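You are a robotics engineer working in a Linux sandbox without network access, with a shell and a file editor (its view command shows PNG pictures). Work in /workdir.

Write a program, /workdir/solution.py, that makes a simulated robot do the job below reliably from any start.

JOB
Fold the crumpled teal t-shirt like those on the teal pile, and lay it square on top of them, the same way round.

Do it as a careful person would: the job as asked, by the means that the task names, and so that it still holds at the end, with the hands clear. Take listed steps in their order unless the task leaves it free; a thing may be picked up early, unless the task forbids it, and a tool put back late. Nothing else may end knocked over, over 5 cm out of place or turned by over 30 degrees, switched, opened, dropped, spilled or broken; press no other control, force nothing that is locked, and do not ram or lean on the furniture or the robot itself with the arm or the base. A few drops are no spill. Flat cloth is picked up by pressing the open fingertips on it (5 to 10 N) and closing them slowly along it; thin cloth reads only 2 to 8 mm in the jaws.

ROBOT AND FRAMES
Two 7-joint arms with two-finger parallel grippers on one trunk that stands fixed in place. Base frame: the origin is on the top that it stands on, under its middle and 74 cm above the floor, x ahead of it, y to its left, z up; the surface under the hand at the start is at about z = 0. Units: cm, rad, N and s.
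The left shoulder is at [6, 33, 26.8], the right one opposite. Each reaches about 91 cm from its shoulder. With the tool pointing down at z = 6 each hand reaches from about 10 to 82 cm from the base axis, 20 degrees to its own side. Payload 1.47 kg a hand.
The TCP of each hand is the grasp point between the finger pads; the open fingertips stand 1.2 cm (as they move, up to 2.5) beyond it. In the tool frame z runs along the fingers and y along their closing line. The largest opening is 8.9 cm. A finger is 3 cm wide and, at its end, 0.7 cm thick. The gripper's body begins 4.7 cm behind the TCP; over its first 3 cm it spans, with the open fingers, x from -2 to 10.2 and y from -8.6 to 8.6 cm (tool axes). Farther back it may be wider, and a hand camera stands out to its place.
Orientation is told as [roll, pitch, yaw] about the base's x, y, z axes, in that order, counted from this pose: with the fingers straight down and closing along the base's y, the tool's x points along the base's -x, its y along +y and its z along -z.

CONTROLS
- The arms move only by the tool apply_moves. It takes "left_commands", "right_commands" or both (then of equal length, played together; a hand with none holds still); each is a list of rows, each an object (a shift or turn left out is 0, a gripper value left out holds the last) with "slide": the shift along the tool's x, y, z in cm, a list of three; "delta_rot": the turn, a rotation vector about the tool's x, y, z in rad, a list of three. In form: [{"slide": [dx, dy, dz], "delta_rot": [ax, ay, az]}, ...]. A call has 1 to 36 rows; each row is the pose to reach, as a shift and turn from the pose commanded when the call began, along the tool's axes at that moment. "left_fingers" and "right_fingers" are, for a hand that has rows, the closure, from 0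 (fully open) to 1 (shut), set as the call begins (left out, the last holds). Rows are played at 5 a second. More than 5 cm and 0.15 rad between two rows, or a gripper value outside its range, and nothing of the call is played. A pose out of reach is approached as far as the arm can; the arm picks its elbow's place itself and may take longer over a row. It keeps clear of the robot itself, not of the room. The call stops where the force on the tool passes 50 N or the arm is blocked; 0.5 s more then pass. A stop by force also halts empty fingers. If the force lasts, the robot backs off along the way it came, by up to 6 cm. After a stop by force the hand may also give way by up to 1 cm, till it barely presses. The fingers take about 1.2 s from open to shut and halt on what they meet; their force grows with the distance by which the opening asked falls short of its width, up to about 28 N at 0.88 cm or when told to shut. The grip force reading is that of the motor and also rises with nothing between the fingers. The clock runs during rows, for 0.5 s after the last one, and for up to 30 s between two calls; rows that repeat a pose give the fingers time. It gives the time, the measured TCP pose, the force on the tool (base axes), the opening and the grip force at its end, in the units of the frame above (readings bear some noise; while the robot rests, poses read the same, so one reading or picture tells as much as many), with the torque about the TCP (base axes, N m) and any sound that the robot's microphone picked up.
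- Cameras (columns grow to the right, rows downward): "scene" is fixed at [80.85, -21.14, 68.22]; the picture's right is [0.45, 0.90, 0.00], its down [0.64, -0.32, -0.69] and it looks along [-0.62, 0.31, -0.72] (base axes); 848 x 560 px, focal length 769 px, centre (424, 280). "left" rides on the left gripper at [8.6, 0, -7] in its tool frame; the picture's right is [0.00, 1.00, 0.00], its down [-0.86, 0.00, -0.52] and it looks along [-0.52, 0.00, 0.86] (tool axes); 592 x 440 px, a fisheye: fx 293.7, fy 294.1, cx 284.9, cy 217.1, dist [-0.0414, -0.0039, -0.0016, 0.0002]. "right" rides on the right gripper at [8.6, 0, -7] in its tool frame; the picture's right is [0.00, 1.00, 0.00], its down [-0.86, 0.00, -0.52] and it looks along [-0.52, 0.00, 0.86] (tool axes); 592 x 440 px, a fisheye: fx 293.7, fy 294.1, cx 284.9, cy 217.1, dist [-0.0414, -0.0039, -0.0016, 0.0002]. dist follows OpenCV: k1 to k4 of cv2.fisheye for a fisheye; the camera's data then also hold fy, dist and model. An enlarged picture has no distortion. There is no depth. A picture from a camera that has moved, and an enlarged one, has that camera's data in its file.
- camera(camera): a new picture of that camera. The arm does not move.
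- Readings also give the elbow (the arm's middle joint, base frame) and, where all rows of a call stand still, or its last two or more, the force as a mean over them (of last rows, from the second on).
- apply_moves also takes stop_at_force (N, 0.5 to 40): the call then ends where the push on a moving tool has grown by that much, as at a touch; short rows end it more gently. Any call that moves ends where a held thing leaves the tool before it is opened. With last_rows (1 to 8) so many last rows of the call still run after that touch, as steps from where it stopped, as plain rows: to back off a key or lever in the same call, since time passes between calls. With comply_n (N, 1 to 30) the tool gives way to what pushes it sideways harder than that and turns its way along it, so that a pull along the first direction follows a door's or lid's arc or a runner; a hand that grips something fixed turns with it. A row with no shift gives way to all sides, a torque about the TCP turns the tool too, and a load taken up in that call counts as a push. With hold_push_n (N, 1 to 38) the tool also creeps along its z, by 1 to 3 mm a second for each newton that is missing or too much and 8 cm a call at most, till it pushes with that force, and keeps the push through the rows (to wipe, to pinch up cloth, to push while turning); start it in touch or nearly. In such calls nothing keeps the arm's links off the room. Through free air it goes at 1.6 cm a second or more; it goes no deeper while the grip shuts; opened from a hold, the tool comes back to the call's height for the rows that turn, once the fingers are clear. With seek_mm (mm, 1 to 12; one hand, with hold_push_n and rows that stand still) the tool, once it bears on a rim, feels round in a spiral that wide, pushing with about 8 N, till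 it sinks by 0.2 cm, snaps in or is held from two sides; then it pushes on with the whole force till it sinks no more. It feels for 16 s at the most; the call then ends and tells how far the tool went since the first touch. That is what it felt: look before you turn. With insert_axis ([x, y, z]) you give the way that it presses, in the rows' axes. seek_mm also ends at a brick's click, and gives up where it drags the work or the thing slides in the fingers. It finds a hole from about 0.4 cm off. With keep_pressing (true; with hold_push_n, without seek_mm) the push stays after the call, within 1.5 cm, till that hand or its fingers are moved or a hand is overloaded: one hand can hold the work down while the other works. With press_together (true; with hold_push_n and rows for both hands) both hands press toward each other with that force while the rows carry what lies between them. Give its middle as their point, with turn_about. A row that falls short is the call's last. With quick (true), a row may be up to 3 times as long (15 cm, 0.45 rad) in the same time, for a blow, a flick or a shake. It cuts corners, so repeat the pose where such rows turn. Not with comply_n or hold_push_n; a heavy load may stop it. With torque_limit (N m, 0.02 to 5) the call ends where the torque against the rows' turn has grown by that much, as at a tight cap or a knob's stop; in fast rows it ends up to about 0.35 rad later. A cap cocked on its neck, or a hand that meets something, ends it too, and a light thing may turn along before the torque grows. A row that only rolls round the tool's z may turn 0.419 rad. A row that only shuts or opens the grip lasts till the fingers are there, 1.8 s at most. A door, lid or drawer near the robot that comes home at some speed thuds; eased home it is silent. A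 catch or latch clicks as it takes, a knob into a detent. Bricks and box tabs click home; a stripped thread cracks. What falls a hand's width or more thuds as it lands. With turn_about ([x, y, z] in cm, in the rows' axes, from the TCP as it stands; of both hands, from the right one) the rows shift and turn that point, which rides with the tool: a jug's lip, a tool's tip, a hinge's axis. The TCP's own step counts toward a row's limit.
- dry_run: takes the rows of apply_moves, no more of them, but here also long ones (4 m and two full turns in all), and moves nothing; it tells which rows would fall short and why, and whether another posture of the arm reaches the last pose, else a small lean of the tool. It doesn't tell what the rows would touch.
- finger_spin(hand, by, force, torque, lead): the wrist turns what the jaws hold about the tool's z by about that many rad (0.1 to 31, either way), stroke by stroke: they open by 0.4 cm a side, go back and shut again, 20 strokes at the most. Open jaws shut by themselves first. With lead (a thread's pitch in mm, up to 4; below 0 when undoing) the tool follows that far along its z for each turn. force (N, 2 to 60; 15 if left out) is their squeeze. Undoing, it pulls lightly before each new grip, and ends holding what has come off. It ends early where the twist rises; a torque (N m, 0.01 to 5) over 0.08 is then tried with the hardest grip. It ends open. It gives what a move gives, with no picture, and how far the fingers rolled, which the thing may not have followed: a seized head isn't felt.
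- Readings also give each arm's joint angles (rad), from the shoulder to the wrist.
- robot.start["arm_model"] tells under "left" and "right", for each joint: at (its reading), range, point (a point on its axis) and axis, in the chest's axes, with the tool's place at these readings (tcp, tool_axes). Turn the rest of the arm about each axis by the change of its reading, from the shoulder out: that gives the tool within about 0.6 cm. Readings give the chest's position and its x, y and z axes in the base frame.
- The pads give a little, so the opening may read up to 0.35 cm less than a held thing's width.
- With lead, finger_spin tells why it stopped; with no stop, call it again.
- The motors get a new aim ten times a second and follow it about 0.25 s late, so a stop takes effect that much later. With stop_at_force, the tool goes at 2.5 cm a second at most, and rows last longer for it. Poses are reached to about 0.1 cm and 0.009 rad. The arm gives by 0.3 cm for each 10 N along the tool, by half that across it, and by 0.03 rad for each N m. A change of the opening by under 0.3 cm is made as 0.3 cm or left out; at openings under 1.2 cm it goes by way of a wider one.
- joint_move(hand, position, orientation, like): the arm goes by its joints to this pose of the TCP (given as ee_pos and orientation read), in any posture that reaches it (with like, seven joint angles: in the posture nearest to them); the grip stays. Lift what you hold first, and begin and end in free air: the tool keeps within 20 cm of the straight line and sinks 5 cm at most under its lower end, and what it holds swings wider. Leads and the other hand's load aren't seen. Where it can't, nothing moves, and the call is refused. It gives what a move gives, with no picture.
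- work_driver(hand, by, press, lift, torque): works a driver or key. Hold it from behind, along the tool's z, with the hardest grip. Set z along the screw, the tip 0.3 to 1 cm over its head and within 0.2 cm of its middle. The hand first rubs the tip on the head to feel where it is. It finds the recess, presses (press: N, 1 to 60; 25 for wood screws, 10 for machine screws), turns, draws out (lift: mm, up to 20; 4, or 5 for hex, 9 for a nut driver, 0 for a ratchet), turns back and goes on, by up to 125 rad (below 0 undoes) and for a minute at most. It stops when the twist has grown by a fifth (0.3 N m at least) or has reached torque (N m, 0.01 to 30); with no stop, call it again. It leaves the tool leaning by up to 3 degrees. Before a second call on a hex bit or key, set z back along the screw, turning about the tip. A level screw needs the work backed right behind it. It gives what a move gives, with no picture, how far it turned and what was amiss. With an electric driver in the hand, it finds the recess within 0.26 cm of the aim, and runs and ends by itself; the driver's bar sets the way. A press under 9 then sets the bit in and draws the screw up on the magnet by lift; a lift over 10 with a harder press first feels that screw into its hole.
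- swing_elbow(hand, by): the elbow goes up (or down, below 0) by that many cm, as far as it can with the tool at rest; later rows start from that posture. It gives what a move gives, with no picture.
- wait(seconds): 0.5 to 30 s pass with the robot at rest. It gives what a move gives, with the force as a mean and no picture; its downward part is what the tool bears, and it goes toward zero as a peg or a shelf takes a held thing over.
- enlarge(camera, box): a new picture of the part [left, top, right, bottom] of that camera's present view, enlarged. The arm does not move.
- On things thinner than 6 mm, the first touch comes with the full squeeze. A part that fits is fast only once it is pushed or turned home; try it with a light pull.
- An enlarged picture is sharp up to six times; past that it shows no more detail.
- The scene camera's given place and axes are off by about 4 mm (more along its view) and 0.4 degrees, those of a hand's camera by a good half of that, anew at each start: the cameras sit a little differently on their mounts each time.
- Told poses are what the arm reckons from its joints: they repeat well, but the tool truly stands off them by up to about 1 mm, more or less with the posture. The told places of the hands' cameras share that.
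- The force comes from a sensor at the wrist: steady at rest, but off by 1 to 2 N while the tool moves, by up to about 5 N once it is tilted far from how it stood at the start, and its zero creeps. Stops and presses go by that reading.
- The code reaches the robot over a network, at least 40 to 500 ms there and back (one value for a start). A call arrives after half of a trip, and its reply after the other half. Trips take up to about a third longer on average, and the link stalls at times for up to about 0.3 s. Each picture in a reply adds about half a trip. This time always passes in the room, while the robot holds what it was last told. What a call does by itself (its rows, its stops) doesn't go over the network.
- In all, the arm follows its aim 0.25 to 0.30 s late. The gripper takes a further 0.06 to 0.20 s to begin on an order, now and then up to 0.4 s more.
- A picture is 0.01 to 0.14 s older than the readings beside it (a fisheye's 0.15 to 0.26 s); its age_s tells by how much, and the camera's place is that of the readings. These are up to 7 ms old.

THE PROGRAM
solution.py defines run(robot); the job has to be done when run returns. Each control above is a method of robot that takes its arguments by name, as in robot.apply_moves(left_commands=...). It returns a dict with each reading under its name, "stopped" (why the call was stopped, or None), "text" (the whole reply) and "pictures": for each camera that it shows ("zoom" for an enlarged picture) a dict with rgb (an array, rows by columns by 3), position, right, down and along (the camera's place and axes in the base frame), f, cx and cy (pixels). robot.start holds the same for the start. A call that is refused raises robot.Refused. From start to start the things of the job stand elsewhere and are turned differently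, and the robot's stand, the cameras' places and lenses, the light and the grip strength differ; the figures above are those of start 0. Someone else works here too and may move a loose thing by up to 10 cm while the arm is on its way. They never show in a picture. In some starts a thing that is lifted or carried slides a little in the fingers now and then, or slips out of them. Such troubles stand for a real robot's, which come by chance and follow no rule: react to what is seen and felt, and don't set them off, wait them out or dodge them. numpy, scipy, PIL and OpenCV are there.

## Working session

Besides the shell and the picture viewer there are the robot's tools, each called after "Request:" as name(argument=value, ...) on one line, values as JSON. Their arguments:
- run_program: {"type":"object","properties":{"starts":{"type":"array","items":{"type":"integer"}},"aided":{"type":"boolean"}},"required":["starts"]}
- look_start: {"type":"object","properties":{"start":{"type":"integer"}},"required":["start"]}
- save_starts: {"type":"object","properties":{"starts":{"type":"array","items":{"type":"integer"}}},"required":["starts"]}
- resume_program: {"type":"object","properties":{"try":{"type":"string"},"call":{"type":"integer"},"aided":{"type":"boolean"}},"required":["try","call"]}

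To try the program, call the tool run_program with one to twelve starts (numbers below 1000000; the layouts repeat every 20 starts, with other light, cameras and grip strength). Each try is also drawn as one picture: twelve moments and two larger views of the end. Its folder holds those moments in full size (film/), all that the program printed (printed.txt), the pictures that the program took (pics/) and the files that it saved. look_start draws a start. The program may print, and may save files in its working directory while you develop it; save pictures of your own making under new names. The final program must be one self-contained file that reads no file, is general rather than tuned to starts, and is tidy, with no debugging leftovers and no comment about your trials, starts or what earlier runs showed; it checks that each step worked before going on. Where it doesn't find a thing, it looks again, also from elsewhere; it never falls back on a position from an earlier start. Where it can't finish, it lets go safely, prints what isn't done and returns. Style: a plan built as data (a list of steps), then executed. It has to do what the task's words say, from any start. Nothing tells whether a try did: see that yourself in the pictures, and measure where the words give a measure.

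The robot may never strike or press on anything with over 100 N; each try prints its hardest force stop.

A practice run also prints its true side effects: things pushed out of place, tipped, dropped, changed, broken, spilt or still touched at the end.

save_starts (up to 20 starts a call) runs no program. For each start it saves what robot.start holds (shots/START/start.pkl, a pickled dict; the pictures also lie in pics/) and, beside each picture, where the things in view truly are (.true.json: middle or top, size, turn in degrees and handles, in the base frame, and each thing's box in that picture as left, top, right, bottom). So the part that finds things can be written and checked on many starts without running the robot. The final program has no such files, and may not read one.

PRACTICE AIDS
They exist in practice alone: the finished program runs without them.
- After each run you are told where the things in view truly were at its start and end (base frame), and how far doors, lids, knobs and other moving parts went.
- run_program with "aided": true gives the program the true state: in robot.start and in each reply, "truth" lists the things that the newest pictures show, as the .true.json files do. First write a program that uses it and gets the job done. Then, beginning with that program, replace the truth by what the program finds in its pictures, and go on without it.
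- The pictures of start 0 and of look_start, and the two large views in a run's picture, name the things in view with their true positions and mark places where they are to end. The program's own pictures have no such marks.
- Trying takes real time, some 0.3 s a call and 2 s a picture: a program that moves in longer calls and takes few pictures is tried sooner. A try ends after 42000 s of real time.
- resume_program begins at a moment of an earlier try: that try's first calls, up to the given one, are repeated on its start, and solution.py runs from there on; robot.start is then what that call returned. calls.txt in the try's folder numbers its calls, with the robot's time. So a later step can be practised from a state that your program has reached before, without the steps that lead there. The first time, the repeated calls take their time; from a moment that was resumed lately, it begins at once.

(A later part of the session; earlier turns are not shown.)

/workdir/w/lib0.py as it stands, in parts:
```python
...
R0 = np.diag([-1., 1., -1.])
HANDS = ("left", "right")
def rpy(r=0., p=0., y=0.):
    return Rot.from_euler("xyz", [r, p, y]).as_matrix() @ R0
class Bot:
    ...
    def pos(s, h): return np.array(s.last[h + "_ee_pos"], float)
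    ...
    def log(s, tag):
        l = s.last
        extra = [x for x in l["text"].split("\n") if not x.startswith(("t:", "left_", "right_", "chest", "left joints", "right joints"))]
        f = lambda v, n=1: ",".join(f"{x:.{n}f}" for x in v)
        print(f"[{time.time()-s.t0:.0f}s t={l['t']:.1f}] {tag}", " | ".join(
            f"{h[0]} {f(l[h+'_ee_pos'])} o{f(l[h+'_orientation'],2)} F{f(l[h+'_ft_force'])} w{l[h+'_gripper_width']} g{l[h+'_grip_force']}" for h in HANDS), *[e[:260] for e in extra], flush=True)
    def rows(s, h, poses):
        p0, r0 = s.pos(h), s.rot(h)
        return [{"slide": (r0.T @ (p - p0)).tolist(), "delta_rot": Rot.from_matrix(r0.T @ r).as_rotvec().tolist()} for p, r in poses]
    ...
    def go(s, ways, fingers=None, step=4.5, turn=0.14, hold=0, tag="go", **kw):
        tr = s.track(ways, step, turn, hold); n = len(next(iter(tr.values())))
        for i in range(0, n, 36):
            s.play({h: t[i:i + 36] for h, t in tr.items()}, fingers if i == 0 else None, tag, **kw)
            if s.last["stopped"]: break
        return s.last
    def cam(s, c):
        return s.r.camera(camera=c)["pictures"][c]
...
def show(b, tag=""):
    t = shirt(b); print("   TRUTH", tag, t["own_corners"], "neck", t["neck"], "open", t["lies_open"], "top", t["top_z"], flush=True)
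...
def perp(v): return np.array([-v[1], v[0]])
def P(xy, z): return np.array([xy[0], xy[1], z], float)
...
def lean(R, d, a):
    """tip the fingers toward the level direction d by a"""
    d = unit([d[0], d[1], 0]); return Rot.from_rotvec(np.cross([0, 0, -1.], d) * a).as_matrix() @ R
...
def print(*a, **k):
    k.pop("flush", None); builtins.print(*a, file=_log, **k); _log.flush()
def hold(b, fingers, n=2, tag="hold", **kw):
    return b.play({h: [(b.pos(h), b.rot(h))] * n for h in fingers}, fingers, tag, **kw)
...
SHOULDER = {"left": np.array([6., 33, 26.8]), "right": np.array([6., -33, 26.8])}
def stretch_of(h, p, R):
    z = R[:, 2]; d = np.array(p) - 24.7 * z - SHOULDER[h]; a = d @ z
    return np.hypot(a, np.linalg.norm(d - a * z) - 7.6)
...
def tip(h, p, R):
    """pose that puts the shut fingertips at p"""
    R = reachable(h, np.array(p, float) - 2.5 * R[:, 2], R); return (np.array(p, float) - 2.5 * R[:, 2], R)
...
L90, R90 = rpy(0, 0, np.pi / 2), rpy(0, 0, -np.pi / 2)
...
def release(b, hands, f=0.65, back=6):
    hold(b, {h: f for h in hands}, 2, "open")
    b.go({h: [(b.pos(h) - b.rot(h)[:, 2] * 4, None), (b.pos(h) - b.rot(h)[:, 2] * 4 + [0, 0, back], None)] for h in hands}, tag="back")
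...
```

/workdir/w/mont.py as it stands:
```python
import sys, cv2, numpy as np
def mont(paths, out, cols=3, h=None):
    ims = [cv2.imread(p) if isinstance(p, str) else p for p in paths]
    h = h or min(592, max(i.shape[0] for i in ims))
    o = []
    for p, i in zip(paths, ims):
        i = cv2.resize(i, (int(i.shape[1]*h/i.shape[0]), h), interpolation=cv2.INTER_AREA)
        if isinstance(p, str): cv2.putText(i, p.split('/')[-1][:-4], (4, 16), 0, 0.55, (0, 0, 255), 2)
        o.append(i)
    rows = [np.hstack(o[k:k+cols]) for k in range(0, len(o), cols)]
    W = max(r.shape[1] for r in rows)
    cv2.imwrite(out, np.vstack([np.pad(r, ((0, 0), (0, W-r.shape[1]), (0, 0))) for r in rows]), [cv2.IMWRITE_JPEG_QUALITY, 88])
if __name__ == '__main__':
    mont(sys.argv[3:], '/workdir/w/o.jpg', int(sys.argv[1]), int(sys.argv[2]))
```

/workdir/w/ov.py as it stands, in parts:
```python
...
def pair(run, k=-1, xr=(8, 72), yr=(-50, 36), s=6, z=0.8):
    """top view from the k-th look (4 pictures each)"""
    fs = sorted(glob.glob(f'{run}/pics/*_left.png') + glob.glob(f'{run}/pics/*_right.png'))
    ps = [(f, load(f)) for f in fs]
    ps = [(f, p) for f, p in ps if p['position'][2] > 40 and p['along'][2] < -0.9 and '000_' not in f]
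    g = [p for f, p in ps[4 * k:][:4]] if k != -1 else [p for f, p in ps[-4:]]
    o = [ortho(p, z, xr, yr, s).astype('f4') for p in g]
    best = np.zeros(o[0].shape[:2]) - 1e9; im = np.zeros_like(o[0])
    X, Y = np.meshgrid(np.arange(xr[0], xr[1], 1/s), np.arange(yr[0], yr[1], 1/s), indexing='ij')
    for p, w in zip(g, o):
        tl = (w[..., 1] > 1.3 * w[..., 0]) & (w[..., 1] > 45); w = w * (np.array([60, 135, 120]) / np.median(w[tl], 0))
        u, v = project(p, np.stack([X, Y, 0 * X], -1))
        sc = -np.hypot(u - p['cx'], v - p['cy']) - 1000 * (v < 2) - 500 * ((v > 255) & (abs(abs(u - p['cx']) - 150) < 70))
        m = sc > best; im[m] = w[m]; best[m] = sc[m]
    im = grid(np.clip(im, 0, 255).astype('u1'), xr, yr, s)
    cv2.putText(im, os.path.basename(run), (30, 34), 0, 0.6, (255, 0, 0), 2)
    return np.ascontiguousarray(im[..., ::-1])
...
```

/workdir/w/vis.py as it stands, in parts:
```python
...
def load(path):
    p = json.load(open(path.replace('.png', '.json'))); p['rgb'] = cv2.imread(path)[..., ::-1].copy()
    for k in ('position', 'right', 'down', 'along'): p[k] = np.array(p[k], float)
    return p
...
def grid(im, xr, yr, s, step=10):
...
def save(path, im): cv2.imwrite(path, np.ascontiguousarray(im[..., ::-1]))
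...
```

```bash
cd /workdir; cat runs/012_start30/log.txt | cut -c1-330; ls runs/012_start30/pics | grep png | tr '\n' ' '; python w/mont.py 2 440 $(ls runs/012_start30/pics/*.png | tail -4)
```

```text
    J [ 1.14 -0.26 -0.53  2.7  -1.32  0.48  0.18] [ 0.4  -0.1  -0.95  2.53 -2.16 -0.26  0.1 ]
[2s t=40.7] look l 42.1,12.1,38.0 o0.01,0.35,1.57 F-0.4,-0.1,0.1 w8.87 g0.1 | r 42.0,-38.1,38.0 o0.00,0.35,-1.57 F0.1,0.1,-0.2 w8.83 g0.0
    J [ 1.57 -0.61 -0.89  2.   -0.2   1.33 -0.82] [-0.17  0.22 -0.23  1.41 -2.77 -1.65  1.17]
   TRUTH  [[46.7, -42.5, 1.8], [24.1, -44.2, 0.2], [17.0, -0.7, 0.1], [42.2, 12.1, 3.8]] neck [42.6, 20.2, 0.2] open 0.68 top 4.6
[5s t=42.5] look l 34.0,12.0,38.0 o-0.00,0.35,1.57 F-0.3,-0.1,0.1 w8.87 g0.0 | r 34.0,-37.9,38.0 o0.00,0.35,-1.57 F0.1,-0.1,0.0 w8.83 g0.0
    J [ 1.43 -0.8  -0.63  2.21 -0.23  1.34 -0.65] [-0.18 -0.06 -0.25  1.74 -2.84 -1.6   1.13]
[8s t=44.9] jm l 38.0,12.0,38.0 o0.00,0.35,1.57 F-0.3,-0.1,0.0 w8.87 g0.0 | r 34.0,-37.9,38.0 o0.00,0.35,-1.57 F0.0,-0.2,0.0 w8.83 g0.1
    J [ 0.56 -0.45 -0.13  2.1   0.26  1.34 -1.17] [-0.18 -0.06 -0.25  1.74 -2.84 -1.6   1.13]
[11s t=50.5] jm l 38.0,12.0,38.0 o0.00,0.34,1.57 F-0.3,-0.1,0.0 w8.87 g0.0 | r 38.1,-38.0,38.0 o0.00,0.35,-1.57 F0.0,-0.2,0.1 w8.83 g0.1
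    J [ 0.57 -0.45 -0.14  2.1   0.26  1.34 -1.17] [ 0.56 -0.61 -0.67  2.05 -0.01  1.6  -1.59]
[12s t=51.6] look l 42.0,12.0,38.0 o0.00,0.35,1.57 F-0.4,-0.1,-0.1 w8.87 g0.1 | r 42.0,-38.0,38.0 o0.00,0.34,-1.56 F0.1,-0.1,0.1 w8.83 g0.1
    J [ 0.56 -0.33 -0.18  2.    0.28  1.34 -1.23] [ 0.62 -0.46 -0.74  1.95  0.04  1.57 -1.64]
   TRUTH  [[46.7, -42.5, 1.8], [24.1, -44.2, 0.2], [17.0, -0.7, 0.1], [42.2, 12.1, 3.8]] neck [42.6, 20.2, 0.2] open 0.68 top 4.6
[15s t=53.4] look l 34.0,12.0,38.0 o-0.01,0.35,1.57 F-0.1,0.0,-0.1 w8.87 g0.1 | r 33.9,-38.0,38.0 o0.00,0.35,-1.57 F0.1,0.1,0.0 w8.83 g0.1
    J [ 0.57 -0.58 -0.09  2.21  0.26  1.35 -1.12] [ 0.48 -0.74 -0.6   2.14 -0.04  1.64 -1.55]
030_left.png 031_right.png 033_left.png 034_right.png 039_left.png 040_right.png 042_left.png 043_right.png 
```

View /workdir/w/o.jpg

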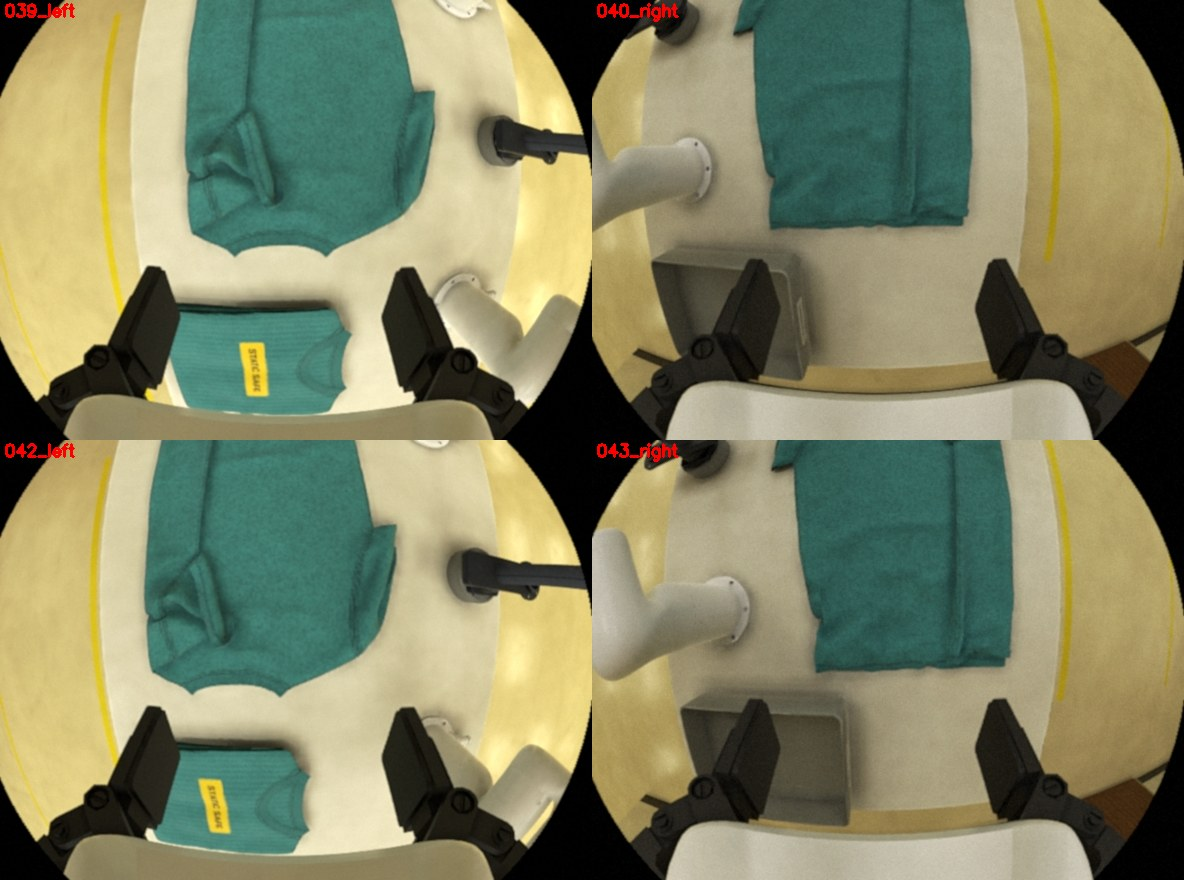

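```bash
cd /workdir; cat > w/see.py <<'EOF'
# ---------------------------------------------------------------- pictures
CELL = 0.2                                     # cm per cell of a top view


def project(pic, pts):
    """Pixel places of base-frame points; those out of view land far outside."""
    d = np.asarray(pts, float) - pic["position"]
    x, y, z = d @ pic["right"], d @ pic["down"], d @ pic["along"]
    if pic.get("model") == "fisheye":
        r = np.hypot(x, y) + 1e-9
        th = np.arctan2(r, z)
        scale = th * np.polyval([*pic["dist"][::-1], 1], th * th) / r
        hidden = th > 0.95
    else:
        scale, hidden = 1 / np.maximum(z, 1), z < 1
    u = pic["cx"] + pic["f"] * x * scale
    v = pic["cy"] + pic.get("fy", pic["f"]) * y * scale
    return np.where(hidden, -1e4, u).astype("f4"), np.where(hidden, -1e4, v).astype("f4")


def colours(rgb):
    """How teal and how yellow each pixel is; above 0 counts."""
    r, g, b = np.moveaxis(np.log(cv2.GaussianBlur(rgb.astype("f4"), (0, 0), 0.7) + 6), 2, 0)
    return np.minimum(g - r - 0.38, b - r - 0.22), np.minimum(r, g) - b - 0.95


def free_of_hand(pic):
    """The part of a hand camera's picture that its own open gripper leaves free."""
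    h, w = pic["rgb"].shape[:2]
    v, u = np.mgrid[:h, :w]
    across, down = abs(u - pic["cx"]) / pic["f"], (v - pic["cy"]) / pic["f"]
    finger = (down > 0.1) & (across > 0.28) & (down > 0.1 + (across - 0.55) * 1.7)
    return ~(finger | (down > 0.52))


class TopView:
    """Pictures laid on a level plane: rows run along x, columns along y."""

    def __init__(self, pics, z=0.6, xs=(0, 100), ys=(-75, 85)):
        self.origin = np.array([xs[0], ys[0]], float)
        X, Y = np.meshgrid(np.arange(*xs, CELL), np.arange(*ys, CELL), indexing="ij")
        self.xy = np.dstack([X, Y])
        pts = np.dstack([X, Y, np.full_like(X, z)])
        self.slant = np.full(X.shape, np.inf)
        self.rgb = np.zeros(X.shape + (3,), "u1")
        for pic in pics:
            u, v = project(pic, pts)
            seen = cv2.remap(free_of_hand(pic).astype("u1"), u, v, cv2.INTER_NEAREST) > 0
            slant = np.linalg.norm(self.xy - pic["position"][:2], axis=2) / (pic["position"][2] - z)
            better = seen & (slant < self.slant)
            self.slant[better] = slant[better]
            self.rgb[better] = cv2.remap(pic["rgb"], u, v, cv2.INTER_CUBIC, borderMode=cv2.BORDER_REPLICATE)[better]
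        teal, yellow = colours(self.rgb)
        self.teal, self.yellow = teal > 0, yellow > 0
EOF
cat > w/t1.py <<'EOF'
import sys, glob, numpy as np, cv2
sys.path.insert(0,'/workdir/w')
from vis import load, grid, save
exec(open('/workdir/w/see.py').read())
ps=[load(f) for f in sorted(glob.glob('/workdir/runs/012_start30/pics/*.png'))[-4:]]
t=TopView(ps)
im=t.rgb.copy()
for m,c in ((t.teal,(255,0,0)),(t.yellow,(0,0,255))):
    cs,_=cv2.findContours(m.astype('u1'),cv2.RETR_LIST,cv2.CHAIN_APPROX_NONE); cv2.drawContours(im,cs,-1,c,1)
save('/workdir/w/o.jpg',cv2.resize(grid(im,(0,100),(-75,85),5),None,fx=1.7,fy=1.7))
EOF
python w/t1.py
```

```text
(no output)
```

View /workdir/w/o.jpg

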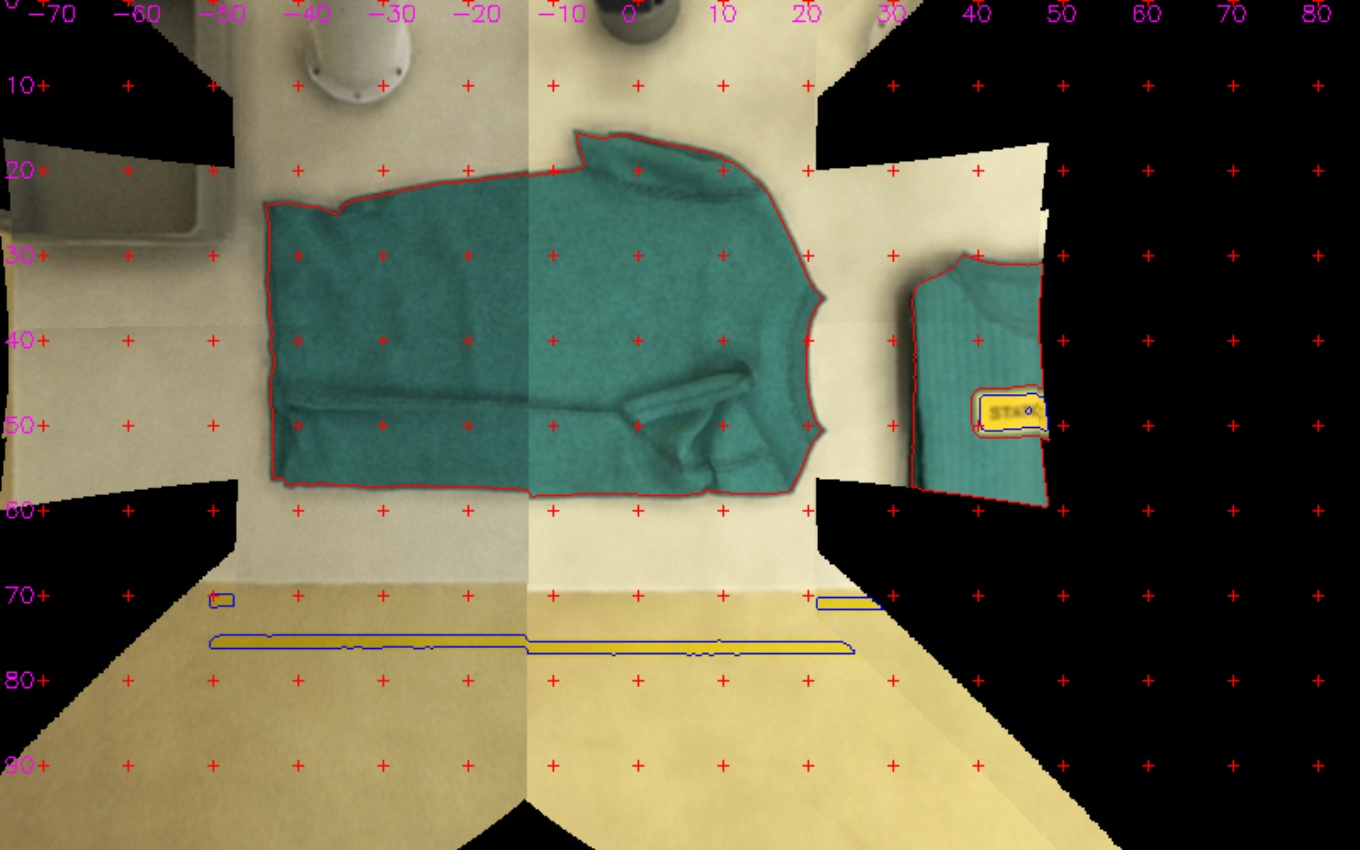

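```bash
cd /workdir; cat >> w/lib0.py <<'EOF'
def euler(R): return Rot.from_matrix(R @ R0).as_euler("xyz").tolist()
def joints(b): print("    J", np.round(b.last["left_joint angles"], 2), np.round(b.last["right_joint angles"], 2))
LIKE = {"left": [0.5, -0.4, -0.1, 2.1, 0.2, 1.3, -1.2], "right": [0.2, -0.4, -0.2, 2.1, 0, 1.5, -1.5]}
def unflip(b, h):
    j = b.last[h + "_joint angles"]
    if abs(j[4]) > 1.5 or j[5] < 0:
        p = b.pos(h); p[2] = max(p[2], 25)
        b.go({h: [(p, None)]})
        b.last = b.r.joint_move(hand=h, position=p.tolist(), orientation=[0, 0, 1.57 if h == "left" else -1.57], like=LIKE[h]); b.log("jm"); joints(b)
def look2(b, x=38, yl=10, yr=-38, dx=8):
    RL, RR = rpy(0, 0.35, np.pi / 2), rpy(0, 0.35, -np.pi / 2)
    for h in HANDS: unflip(b, h)
    b.go({"left": [([x + dx / 2, yl, 38], RL)], "right": [([x + dx / 2, yr, 38], RR)]}, {"left": 0, "right": 0}, hold=1, tag="look"); joints(b)
    ps = [b.cam("left"), b.cam("right")]; show(b)
    b.go({"left": [([x - dx / 2, yl, 38], RL)], "right": [([x - dx / 2, yr, 38], RR)]}, hold=1, tag="look")
    return ps + [b.cam("left"), b.cam("right")]
def grab2(b, spots, f=0.5, z=2.7):
    """spots: hand -> (xy, R)"""
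    b.go({h: [(P(xy, z + 6), R), (P(xy, z), R)] for h, (xy, R) in spots.items()}, {h: f for h in spots}, step=4)
    hold(b, {h: 1.0 for h in spots}, 5, "close")
def arc(h, a, e, R, lean0, lean1, z1=1.5, rise=0.8, n=6):
    """fingertip arc from a to e (xy); leans are along the way of travel"""
    a, e = np.array(a, float), np.array(e, float); r = np.linalg.norm(e - a) / 2; out = []
    for th in np.linspace(0, np.pi, n + 1)[1:]:
        k = th / np.pi
        out.append(tip(h, P(a + (e - a) * (1 - np.cos(th)) / 2, 0.3 + (z1 - 0.3) * min(1, 2 * k) + rise * r * np.sin(th)), lean(R, e - a, lean0 + (lean1 - lean0) * k)))
    return out
EOF
cat > w/e.py <<'EOF'
def run(robot):
    b = Bot(robot); joints(b)
    for h in HANDS: unflip(b, h)
    al, ar = [19.0, 7], [25.0, -42.3]
    grab2(b, {"left": (al, L90), "right": (ar, R90)}); b.cam("scene")
    b.go({"left": arc("left", al, [2 * 27.5 - al[0], al[1]], L90, 0, -0.5), "right": arc("right", ar, [2 * 30.0 - ar[0], ar[1]], R90, 0, -0.5)}, {"left": 1.0, "right": 1.0}, step=3); b.cam("scene")
    release(b, HANDS); look2(b, 42); b.cam("scene")
    for p, a in (([65.6, 31, 5], 0.8), ([65.6, 31, 5], 1.0), ([65.6, 31, 5], 1.2), ([65.6, 31, 39], 1.2), ([65.6, 31, 39], 1.5), ([62, 36, 39], 1.5), ([65.6, 36, 39], 1.5)):
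        for R in (R90, rpy(0, 0, -0.7), rpy(0, 0, 0.8)):
            R = lean(R, np.array(p) - SHOULDER["right"], a); q = np.array(p) - 2.5 * R[:, 2]
            r = robot.dry_run(right_commands=b.rows("right", [(np.array([45, 0, 38.]), lean(R, np.array(p) - SHOULDER["right"], -0.3)), (q, R)]))
            print(p, a, round(stretch_of("right", q, R), 1), r["text"][:300])
EOF
cat w/lib0.py w/e.py > solution.py
```

```text
(no output)
```

Request:
resume_program(try="011_start30", call=21, aided=true)

```text
start 30: the program ran to its end; ended at 66 s after 37 calls; force stops 0; side effects: none; picture: runs/013_start30/film.png
truly, at the start (base frame, cm): teal t-shirt middle [45.5, -2.1, 2.0], its own corners (two of the hem, then the upper outer ends) [[58.3, 0.7, 0.2], [53.9, 3.4, 0.2], [53.7, 0.1, 0.5], [48.7, 4.2, 6.8]], the middle of its top edge [43.7, -26.8, 0.8], 26% lying open; folded teal t-shirt middle [47.0, 45.0, 2.9], turned 91.0 degrees
truly, at the end (base frame, cm): teal t-shirt middle [42.1, -8.9, 0.9], its own corners (two of the hem, then the upper outer ends) [[46.3, -42.5, 1.8], [35.6, -44.1, 1.4], [32.0, 4.7, 1.8], [40.5, 11.9, 3.9]], the middle of its top edge [40.9, 20.5, 0.2], 54% lying open
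```

```bash
cd /workdir; cat > w/tv.py <<'EOF'
"""tv.py K[,K..] runs... : top views of the K-th look"""
import sys, glob, os, numpy as np, cv2
sys.path.insert(0,'/workdir/w')
from vis import load, grid, save
from mont import mont
exec(open('/workdir/w/see.py').read())
def looks(run):
    fs = sorted(glob.glob(f'{run}/pics/*_left.png') + glob.glob(f'{run}/pics/*_right.png'))
    ps = [load(f) for f in fs if '/000_' not in f]
    ps = [p for p in ps if p['position'][2] > 40 and p['along'][2] < -0.9]
    return [ps[i:i+4] for i in range(0, len(ps), 4)]
def view(ps, name, xs=(10, 72), ys=(-52, 30), z=0.6):
    for p in ps:
        w = p['rgb'].astype('f4'); tl = colours(p['rgb'])[0] > 0.1
        if tl.sum() > 500: p['rgb'] = np.clip(w * (np.array([60, 135, 120]) / np.median(w[tl], 0)), 0, 255).astype('u1')
    t = TopView(ps, z, xs, ys); im = grid(t.rgb, xs, ys, 5)
    cv2.putText(im, name, (30, 30), 0, 0.5, (255, 0, 0), 2)
    return np.ascontiguousarray(im[..., ::-1])
if __name__ == '__main__':
    ims = []
    for r in sys.argv[2:]:
        L = looks(r)
        for k in sys.argv[1].split(','):
            try: ims.append(view(L[int(k)], os.path.basename(r) + ' ' + k))
            except Exception as e: print(r, e)
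    mont(ims, '/workdir/w/o.jpg', min(len(ims), 4), 310 if len(ims) > 2 else 560)
EOF
cut -c1-300 runs/013_start30/log.txt; python w/tv.py -1 runs/013_start30; cp w/o.jpg w/o1.jpg;  python w/mont.py 2 420 $(ls runs/013_start30/pics/*scene.png | tail -3) w/o1.jpg
```

```text
    J [ 1.14 -0.26 -0.53  2.7  -1.32  0.48  0.18] [ 0.4  -0.1  -0.95  2.53 -2.16 -0.26  0.1 ]
[2s t=39.5] go l 40.3,11.2,13.2 o-0.61,-0.00,1.57 F-0.5,-0.3,-0.2 w3.12 g0.1 | r 45.2,-41.8,24.9 o0.60,-0.00,-1.57 F0.2,0.1,-0.1 w3.08 g0.0
[5s t=44.8] jm l 40.3,11.2,13.2 o-0.61,-0.00,1.57 F-0.4,-0.3,-0.2 w3.12 g0.0 | r 45.3,-41.9,25.0 o0.00,0.01,-1.57 F0.3,0.0,0.1 w3.08 g0.1
    J [ 1.14 -0.26 -0.53  2.7  -1.32  0.48  0.19] [ 0.27 -0.26 -0.46  2.22 -0.12  1.16 -1.69]
[13s t=47.5] go l 19.0,7.0,2.8 o0.01,0.00,1.57 F0.0,-0.4,0.4 w4.45 g0.0 | r 24.8,-42.2,2.8 o-0.01,-0.00,-1.58 F0.0,0.0,0.3 w4.48 g0.0
[49s t=50.4] close l 18.9,7.0,2.9 o0.00,0.00,1.58 F0.6,-0.5,1.1 w0.51 g27.7 | r 24.9,-42.3,2.8 o-0.00,-0.00,-1.58 F0.4,0.0,1.1 w0.29 g27.5
[96s t=53.8] go l 37.3,6.9,3.5 o0.50,-0.00,1.57 F0.1,-0.3,0.4 w0.51 g27.5 | r 36.3,-42.3,3.6 o-0.50,-0.00,-1.57 F0.1,0.0,0.0 w0.29 g27.5
[121s t=55.8] open l 37.2,6.9,3.6 o0.50,-0.00,1.57 F0.2,-0.1,0.1 w3.12 g0.1 | r 36.2,-42.3,3.7 o-0.50,-0.00,-1.57 F0.2,0.0,0.3 w3.08 g0.0
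[134s t=57.1] back l 39.1,6.9,13.1 o0.50,-0.00,1.57 F0.1,-0.5,0.0 w3.12 g0.1 | r 38.1,-42.3,13.2 o-0.50,-0.00,-1.57 F0.3,0.0,0.1 w3.08 g0.0
[140s t=59.4] look l 46.1,10.0,38.0 o0.00,0.35,1.57 F-0.4,0.0,-0.2 w8.87 g0.1 | r 46.1,-38.0,38.0 o-0.00,0.35,-1.58 F0.1,-0.1,0.0 w8.87 g0.1
    J [ 1.49 -0.33 -0.94  1.87  0.03  1.29 -1.03] [ 0.26 -0.2  -0.51  1.82  0.24  1.59 -1.81]
   TRUTH  [[46.3, -42.5, 1.8], [35.6, -44.1, 1.4], [32.0, 4.7, 1.8], [40.5, 11.9, 3.9]] neck [40.9, 20.5, 0.2] open 0.54 top 4.8
[143s t=61.2] look l 38.0,10.0,38.0 o-0.00,0.35,1.56 F-0.4,0.0,0.0 w8.87 g0.0 | r 38.0,-38.1,38.0 o0.00,0.35,-1.56 F0.0,-0.1,-0.1 w8.87 g0.1
[65.6, 31, 5] 0.8 63.2 right hand would fall short: row 2 (row 2: the arm would meet the other arm; short by 23.6 cm and 0.157 rad; another posture of the arm reaches the last pose)
[65.6, 31, 5] 0.8 63.2 right hand would fall short: row 2 (row 2: the arm would meet the other arm; short by 23.6 cm and 0.157 rad; another posture of the arm reaches the last pose)
[65.6, 31, 5] 0.8 63.2 right hand would fall short: row 2 (row 2: the arm would meet the other arm; short by 23.2 cm and 0.192 rad; another posture of the arm reaches the last pose)
[65.6, 31, 5] 1.0 61.9 every row is in reach
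[65.6, 31, 5] 1.0 61.9 every row is in reach
[65.6, 31, 5] 1.0 61.9 right hand would fall short: row 2 (row 2: joint 1 at its end (1 is at the shoulder); short by 10.4 cm and 0.07 rad; another posture of the arm reaches the last pose)
[65.6, 31, 5] 1.2 62.3 every row is in reach
[65.6, 31, 5] 1.2 62.3 every row is in reach
[65.6, 31, 5] 1.2 62.3 right hand would fall short: row 2 (row 2: joint 1 at its end (1 is at the shoulder); short by 8.3 cm and 0.052 rad; another posture of the arm reaches the last pose)
[65.6, 31, 39] 1.2 61.2 right hand would fall short: row 2 (row 2: the arm would meet the other arm; short by 22.0 cm and 0.192 rad; no clear posture reaches the last pose from here)
[65.6, 31, 39] 1.2 61.2 right hand would fall short: row 2 (row 2: the arm would meet the other arm; short by 22.0 cm and 0.192 rad; no clear posture reaches the last pose from here)
[65.6, 31, 39] 1.2 61.2 right hand would fall short: row 2 (row 2: the arm would meet the other arm; short by 21.7 cm and 0.244 rad; no clear posture reaches the last pose from here)
[65.6, 31, 39] 1.5 60.1 right hand would fall short: row 2 (row 2: the arm would meet the other arm; short by 11.2 cm and 0.105 rad; no clear posture reaches the last pose from here)
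[65.6, 31, 39] 1.5 60.1 right hand would fall short: row 2 (row 2: the arm would meet the other arm; short by 11.2 cm and 0.105 rad; no clear posture reaches the last pose from here)
[65.6, 31, 39] 1.5 60.1 right hand would fall short: row 2 (row 2: the arm would meet the other arm; short by 11.5 cm and 0.14 rad; no clear posture reaches the last pose from here)
[62, 36, 39] 1.5 61.5 right hand would fall short: row 2 (row 2: the arm would meet the other arm; short by 15.8 cm and 0.122 rad; no clear posture reaches the last pose from here)
[62, 36, 39] 1.5 61.5 right hand would fall short: row 2 (row 2: the arm would meet the other arm; short by 16.8 cm and 0.14 rad; no clear posture reaches the last pose from here)
[62, 36, 39] 1.5 61.5 right hand would fall short: row 2 (row 2: the arm would meet the other arm; short by 15.8 cm and 0.175 rad; no clear posture reaches the last pose from here)
[65.6, 36, 39] 1.5 63.8 right hand would fall short: row 2 (row 2: the arm would meet the other arm; short by 16.9 cm and 0.122 rad; no clear posture reaches the last pose from here)
[65.6, 36, 39] 1.5 63.8 right hand would fall short: row 2 (row 2: the arm would meet the other arm; short by 16.9 cm and 0.14 rad; no clear posture reaches the last pose from here)
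[65.6, 36, 39] 1.5 63.8 right hand would fall short: row 2 (row 2: the arm would meet the other arm; short by 16.9 cm and 0.175 rad; no clear posture reaches the last pose from here)
```

View /workdir/w/o.jpg

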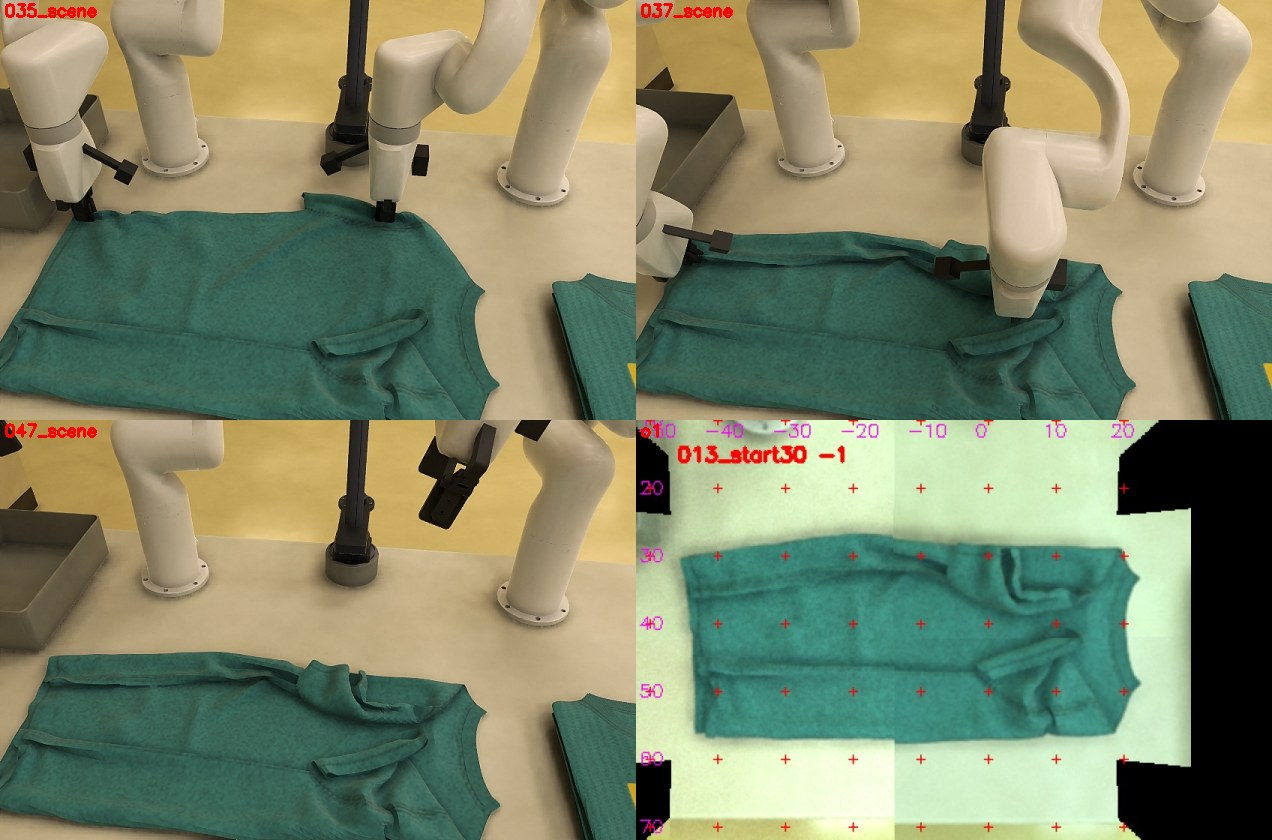

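```bash
cd /workdir; grep -n "" runs/013_start30/calls.txt | sed -n '20,40p'; cat > w/e.py <<'EOF'
def Yaw(a): return rpy(0, 0, a)
def pairpose(c, ang, half, h, ll=0., lr=0., ld=None):
    """both tips about centre c; ang: direction from right to left"""
    u = np.array([np.cos(ang), np.sin(ang)]); pl, pr = P(np.array(c) + u * half, h), P(np.array(c) - u * half, h)
    f = -perp(u)
    return tip("left", pl, lean(Yaw(ang), f, ll)), tip("right", pr, lean(Yaw(ang), f, lr))
def go2(b, pairs, **k):
    return b.go({"left": [p[0] for p in pairs], "right": [p[1] for p in pairs]}, **k)
def run(robot):
    b = Bot(robot); joints(b)
    al, ar = np.array([31., 19.6]), np.array([54.3, 19.0])
    b.go({"left": [([30, 19, 20], Yaw(2.3)), (P(al, 10), Yaw(np.pi))], "right": [([50, -15, 25], Yaw(-2.3)), (P(ar, 10), Yaw(-np.pi))]}, {"left": 0.5, "right": 0.5}); joints(b)
    grab2(b, {"left": (al, Yaw(np.pi)), "right": (ar, Yaw(np.pi))}); b.cam("scene"); b.cam("left"); b.cam("right")
    half = 11.9; c = (al + ar) / 2
    go2(b, [pairpose(c + [0, -3], np.pi, half, 12), pairpose(c + [0, -12], np.pi, half, 35), pairpose(c + [0, -14], 2.7, half, 55), pairpose([40, 15], 2.1, half, 68)], fingers={"left": 1.0, "right": 1.0}); joints(b); show(b); b.cam("scene")
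    go2(b, [pairpose([36, 30], 1.8, half, 71), pairpose([35, 45], np.pi / 2, half, 71)], hold=8); joints(b); show(b); b.cam("scene")
    go2(b, [pairpose([36, 45], np.pi / 2, half, 67), pairpose([42, 45], np.pi / 2, half, 61), pairpose([63, 45], np.pi / 2, half, 38)], step=3); joints(b); show(b); b.cam("scene")
    ways = [pairpose([65 - 33 * np.sin(t), 45], np.pi / 2, half, 6 + 31 * np.cos(t), 0.4 * t, 0.4 * t) for t in np.linspace(0.25, np.pi / 2, 6)]
    go2(b, ways, step=3); joints(b); show(b); b.cam("scene")
    release(b, HANDS)
    b.go({"right": [([40, 0, 30], None)]}); unflip(b, "right"); unflip(b, "left")
    for x in (51, 43):
        b.go({"left": [([x, 48, 38], rpy(0, 0.35, np.pi / 2))]}, {"left": 0}, hold=1); b.cam("left")
    show(b); b.cam("scene")
EOF
cat w/lib0.py w/e.py > solution.py
```

```text
20:20 36.4 s apply_moves
21:21 38.1 s apply_moves
22:22 39.5 s apply_moves
23:23 44.8 s joint_move
24:24 47.5 s apply_moves
25:25 50.4 s apply_moves
26:26 50.5 s camera
27:27 53.8 s apply_moves
28:28 53.9 s camera
29:29 55.8 s apply_moves
30:30 57.1 s apply_moves
31:31 59.4 s apply_moves
32:32 59.5 s camera
33:33 59.8 s camera
34:34 61.2 s apply_moves
35:35 61.4 s camera
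36:36 61.6 s camera
37:37 61.9 s camera
38:38 62.2 s dry_run
39:39 62.3 s dry_run
40:40 62.5 s dry_run
```

Request:
resume_program(try="013_start30", call=37, aided=true)

```text
start 30: the program ran to its end; ended at 105 s after 22 calls; force stops 0; side effects: none; picture: runs/014_start30/film.png
truly, at the start (base frame, cm): teal t-shirt middle [45.5, -2.1, 2.0], its own corners (two of the hem, then the upper outer ends) [[58.3, 0.7, 0.2], [53.9, 3.4, 0.2], [53.7, 0.1, 0.5], [48.7, 4.2, 6.8]], the middle of its top edge [43.7, -26.8, 0.8], 26% lying open; folded teal t-shirt middle [47.0, 45.0, 2.9], turned 91.0 degrees
truly, at the end (base frame, cm): teal t-shirt middle [46.6, 58.3, 6.0], its own corners (two of the hem, then the upper outer ends) [[36.9, 44.2, 4.5], [34.5, 65.2, 0.2], [50.4, 54.2, 8.7], [44.2, 63.7, 5.2]], the middle of its top edge [42.0, 65.6, 6.9], 16% lying open; folded teal t-shirt middle [47.0, 45.0, 2.9], turned 91.0 degrees; folded teal t-shirt middle [46.4, 45.7, 0.9], turned 89.0 degrees
```

```bash
cd /workdir; cut -c1-330 runs/014_start30/log.txt; python w/mont.py 3 360 $(ls runs/014_start30/pics/*.png | grep -v 000_)
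```

```text
    J [ 1.38 -0.6  -0.67  2.1  -0.11  1.29 -0.81] [ 0.21 -0.49 -0.45  2.05  0.14  1.61 -1.76]
[2s t=65.9] go l 31.0,19.6,9.9 o0.00,0.00,-3.14 F-0.5,0.0,-0.3 w4.48 g0.1 | r 54.5,18.8,9.9 o0.01,-0.00,3.14 F0.4,0.1,0.3 w4.45 g0.0
    J [ 0.78 -0.45 -0.32  2.86 -0.22  0.72  0.65] [ 0.78  1.09  0.11  0.74 -0.1   1.32  0.86]
[9s t=67.3] go l 31.1,19.5,2.8 o0.00,-0.00,-3.13 F-0.6,-0.3,3.5 w4.48 g0.7 | r 54.3,19.1,2.8 o-0.01,0.01,3.14 F0.3,-0.1,6.8 w4.48 g0.5
[121s t=73.8] close l 31.1,19.5,2.9 o0.01,0.00,-3.14 F-0.5,-0.7,4.9 w0.25 g7.0 | r 54.4,19.1,2.9 o-0.00,0.00,3.14 F-0.2,-1.2,4.9 w0.0 g20.0
[195s t=79.3] go l 32.8,25.4,70.0 o-0.38,0.35,2.03 F-0.1,-0.3,-1.6 w0.21 g6.5 | r 44.7,3.4,69.4 o-0.84,-0.17,2.18 F0.1,0.2,-0.2 w0.0 g20.0
    J [ 1.06 -0.41 -0.26  1.02 -0.4   2.03 -0.52] [ 0.61 -0.06  0.13  1.13  0.03  1.23  1.78]
   TRUTH  [[34.7, 17.4, 0.2], [28.9, 29.8, 1.7], [36.6, 20.1, 45.0], [34.4, 36.9, 18.0]] neck [34.8, 31.8, 56.1] open 0.07 top 68.3
[251s t=83.5] go l 33.6,55.9,72.7 o-0.59,-0.42,1.71 F-0.2,-0.4,-1.6 w0.25 g6.0 | r 34.0,30.9,71.1 o-1.40,-1.15,2.57 F0.1,-0.2,-0.3 w0.0 g20.0
    J [ 1.02 -0.55 -0.48  1.01 -1.07  2.   -1.78] [ 0.9   0.22  0.29  1.26 -0.23  0.17  2.89]
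   TRUTH  [[36.8, 43.7, 4.1], [34.4, 62.5, 5.4], [31.4, 52.2, 48.5], [32.7, 65.5, 22.0]] neck [32.0, 63.7, 60.5] open 0.09 top 72.1
[322s t=88.5] go l 62.6,56.8,40.6 o-0.14,-0.07,1.57 F-0.2,-0.3,-0.4 w0.21 g6.2 | r 61.4,31.2,38.0 o-1.58,-0.86,2.45 F-0.1,-0.2,-0.2 w0.0 g20.4
    J [ 2.11 -0.81 -1.66  0.92 -0.96  1.8  -1.6 ] [ 0.89  0.93 -0.1   1.16 -0.06 -0.52  2.56]
   TRUTH  [[36.9, 44.2, 4.5], [34.5, 65.1, 0.2], [63.0, 49.0, 16.2], [43.8, 64.0, 6.4]] neck [61.5, 61.9, 26.7] open 0.18 top 39.2
[424s t=94.8] go l 30.7,56.7,7.9 o-0.63,0.00,1.57 F-0.4,0.2,0.6 w0.25 g6.8 | r 31.0,33.2,10.3 o-0.60,-0.00,1.57 F0.0,-0.1,0.0 w0.0 g20.3 right hand out of reach, approached as far as the arm can: row 20 (row 20: the arm would meet the other arm; short by 2.3 cm and 0.035 rad)
    J [ 0.22 -0.94 -1.7   2.87 -1.26  0.31 -1.89] [ 1.7   0.96 -0.56  1.21 -0.18  0.93  3.06]
   TRUTH  [[36.9, 44.2, 4.5], [34.5, 65.1, 0.2], [50.2, 54.2, 8.7], [44.0, 63.6, 5.2]] neck [41.6, 65.3, 7.2] open 0.16 top 12.4
[450s t=96.8] open l 30.7,56.7,7.9 o-0.63,0.00,1.57 F-0.4,0.1,0.1 w3.12 g0.0 | r 31.0,33.2,10.3 o-0.60,-0.00,1.57 F0.0,-0.1,0.1 w3.08 g0.0
[461s t=97.7] back l 30.3,56.6,8.4 o-0.63,0.00,1.57 F-0.5,0.1,-0.2 w3.12 g0.1 | r 30.4,33.2,11.0 o-0.60,-0.00,1.57 F0.2,0.0,0.1 w3.08 g0.1 left hand out of reach, approached as far as the arm can: row 1 (row 1: the arm would meet the other arm; short by 3.4 cm and 0.0 rad) right hand out of reach, approached as far as the arm ca
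[498s t=100.4] go l 30.3,56.7,8.4 o-0.63,0.00,1.57 F-0.7,0.0,-0.1 w3.12 g0.0 | r 40.1,0.0,30.0 o-0.60,0.00,1.57 F0.0,0.0,-0.2 w3.08 g0.0
[509s t=103.3] go l 51.1,48.1,38.0 o0.00,0.36,1.57 F-0.6,0.2,0.0 w8.87 g0.0 | r 40.1,0.1,30.1 o-0.60,0.00,1.57 F-0.1,0.0,-0.1 w3.08 g0.0
[511s t=104.9] go l 42.9,48.0,38.0 o-0.01,0.34,1.57 F-0.4,0.2,0.0 w8.87 g0.1 | r 40.0,0.1,30.1 o-0.60,0.00,1.57 F0.0,0.0,0.0 w3.08 g0.0
   TRUTH  [[36.9, 44.2, 4.5], [34.5, 65.2, 0.2], [50.4, 54.2, 8.7], [44.2, 63.7, 5.2]] neck [42.0, 65.6, 6.9] open 0.16 top 12.3
```

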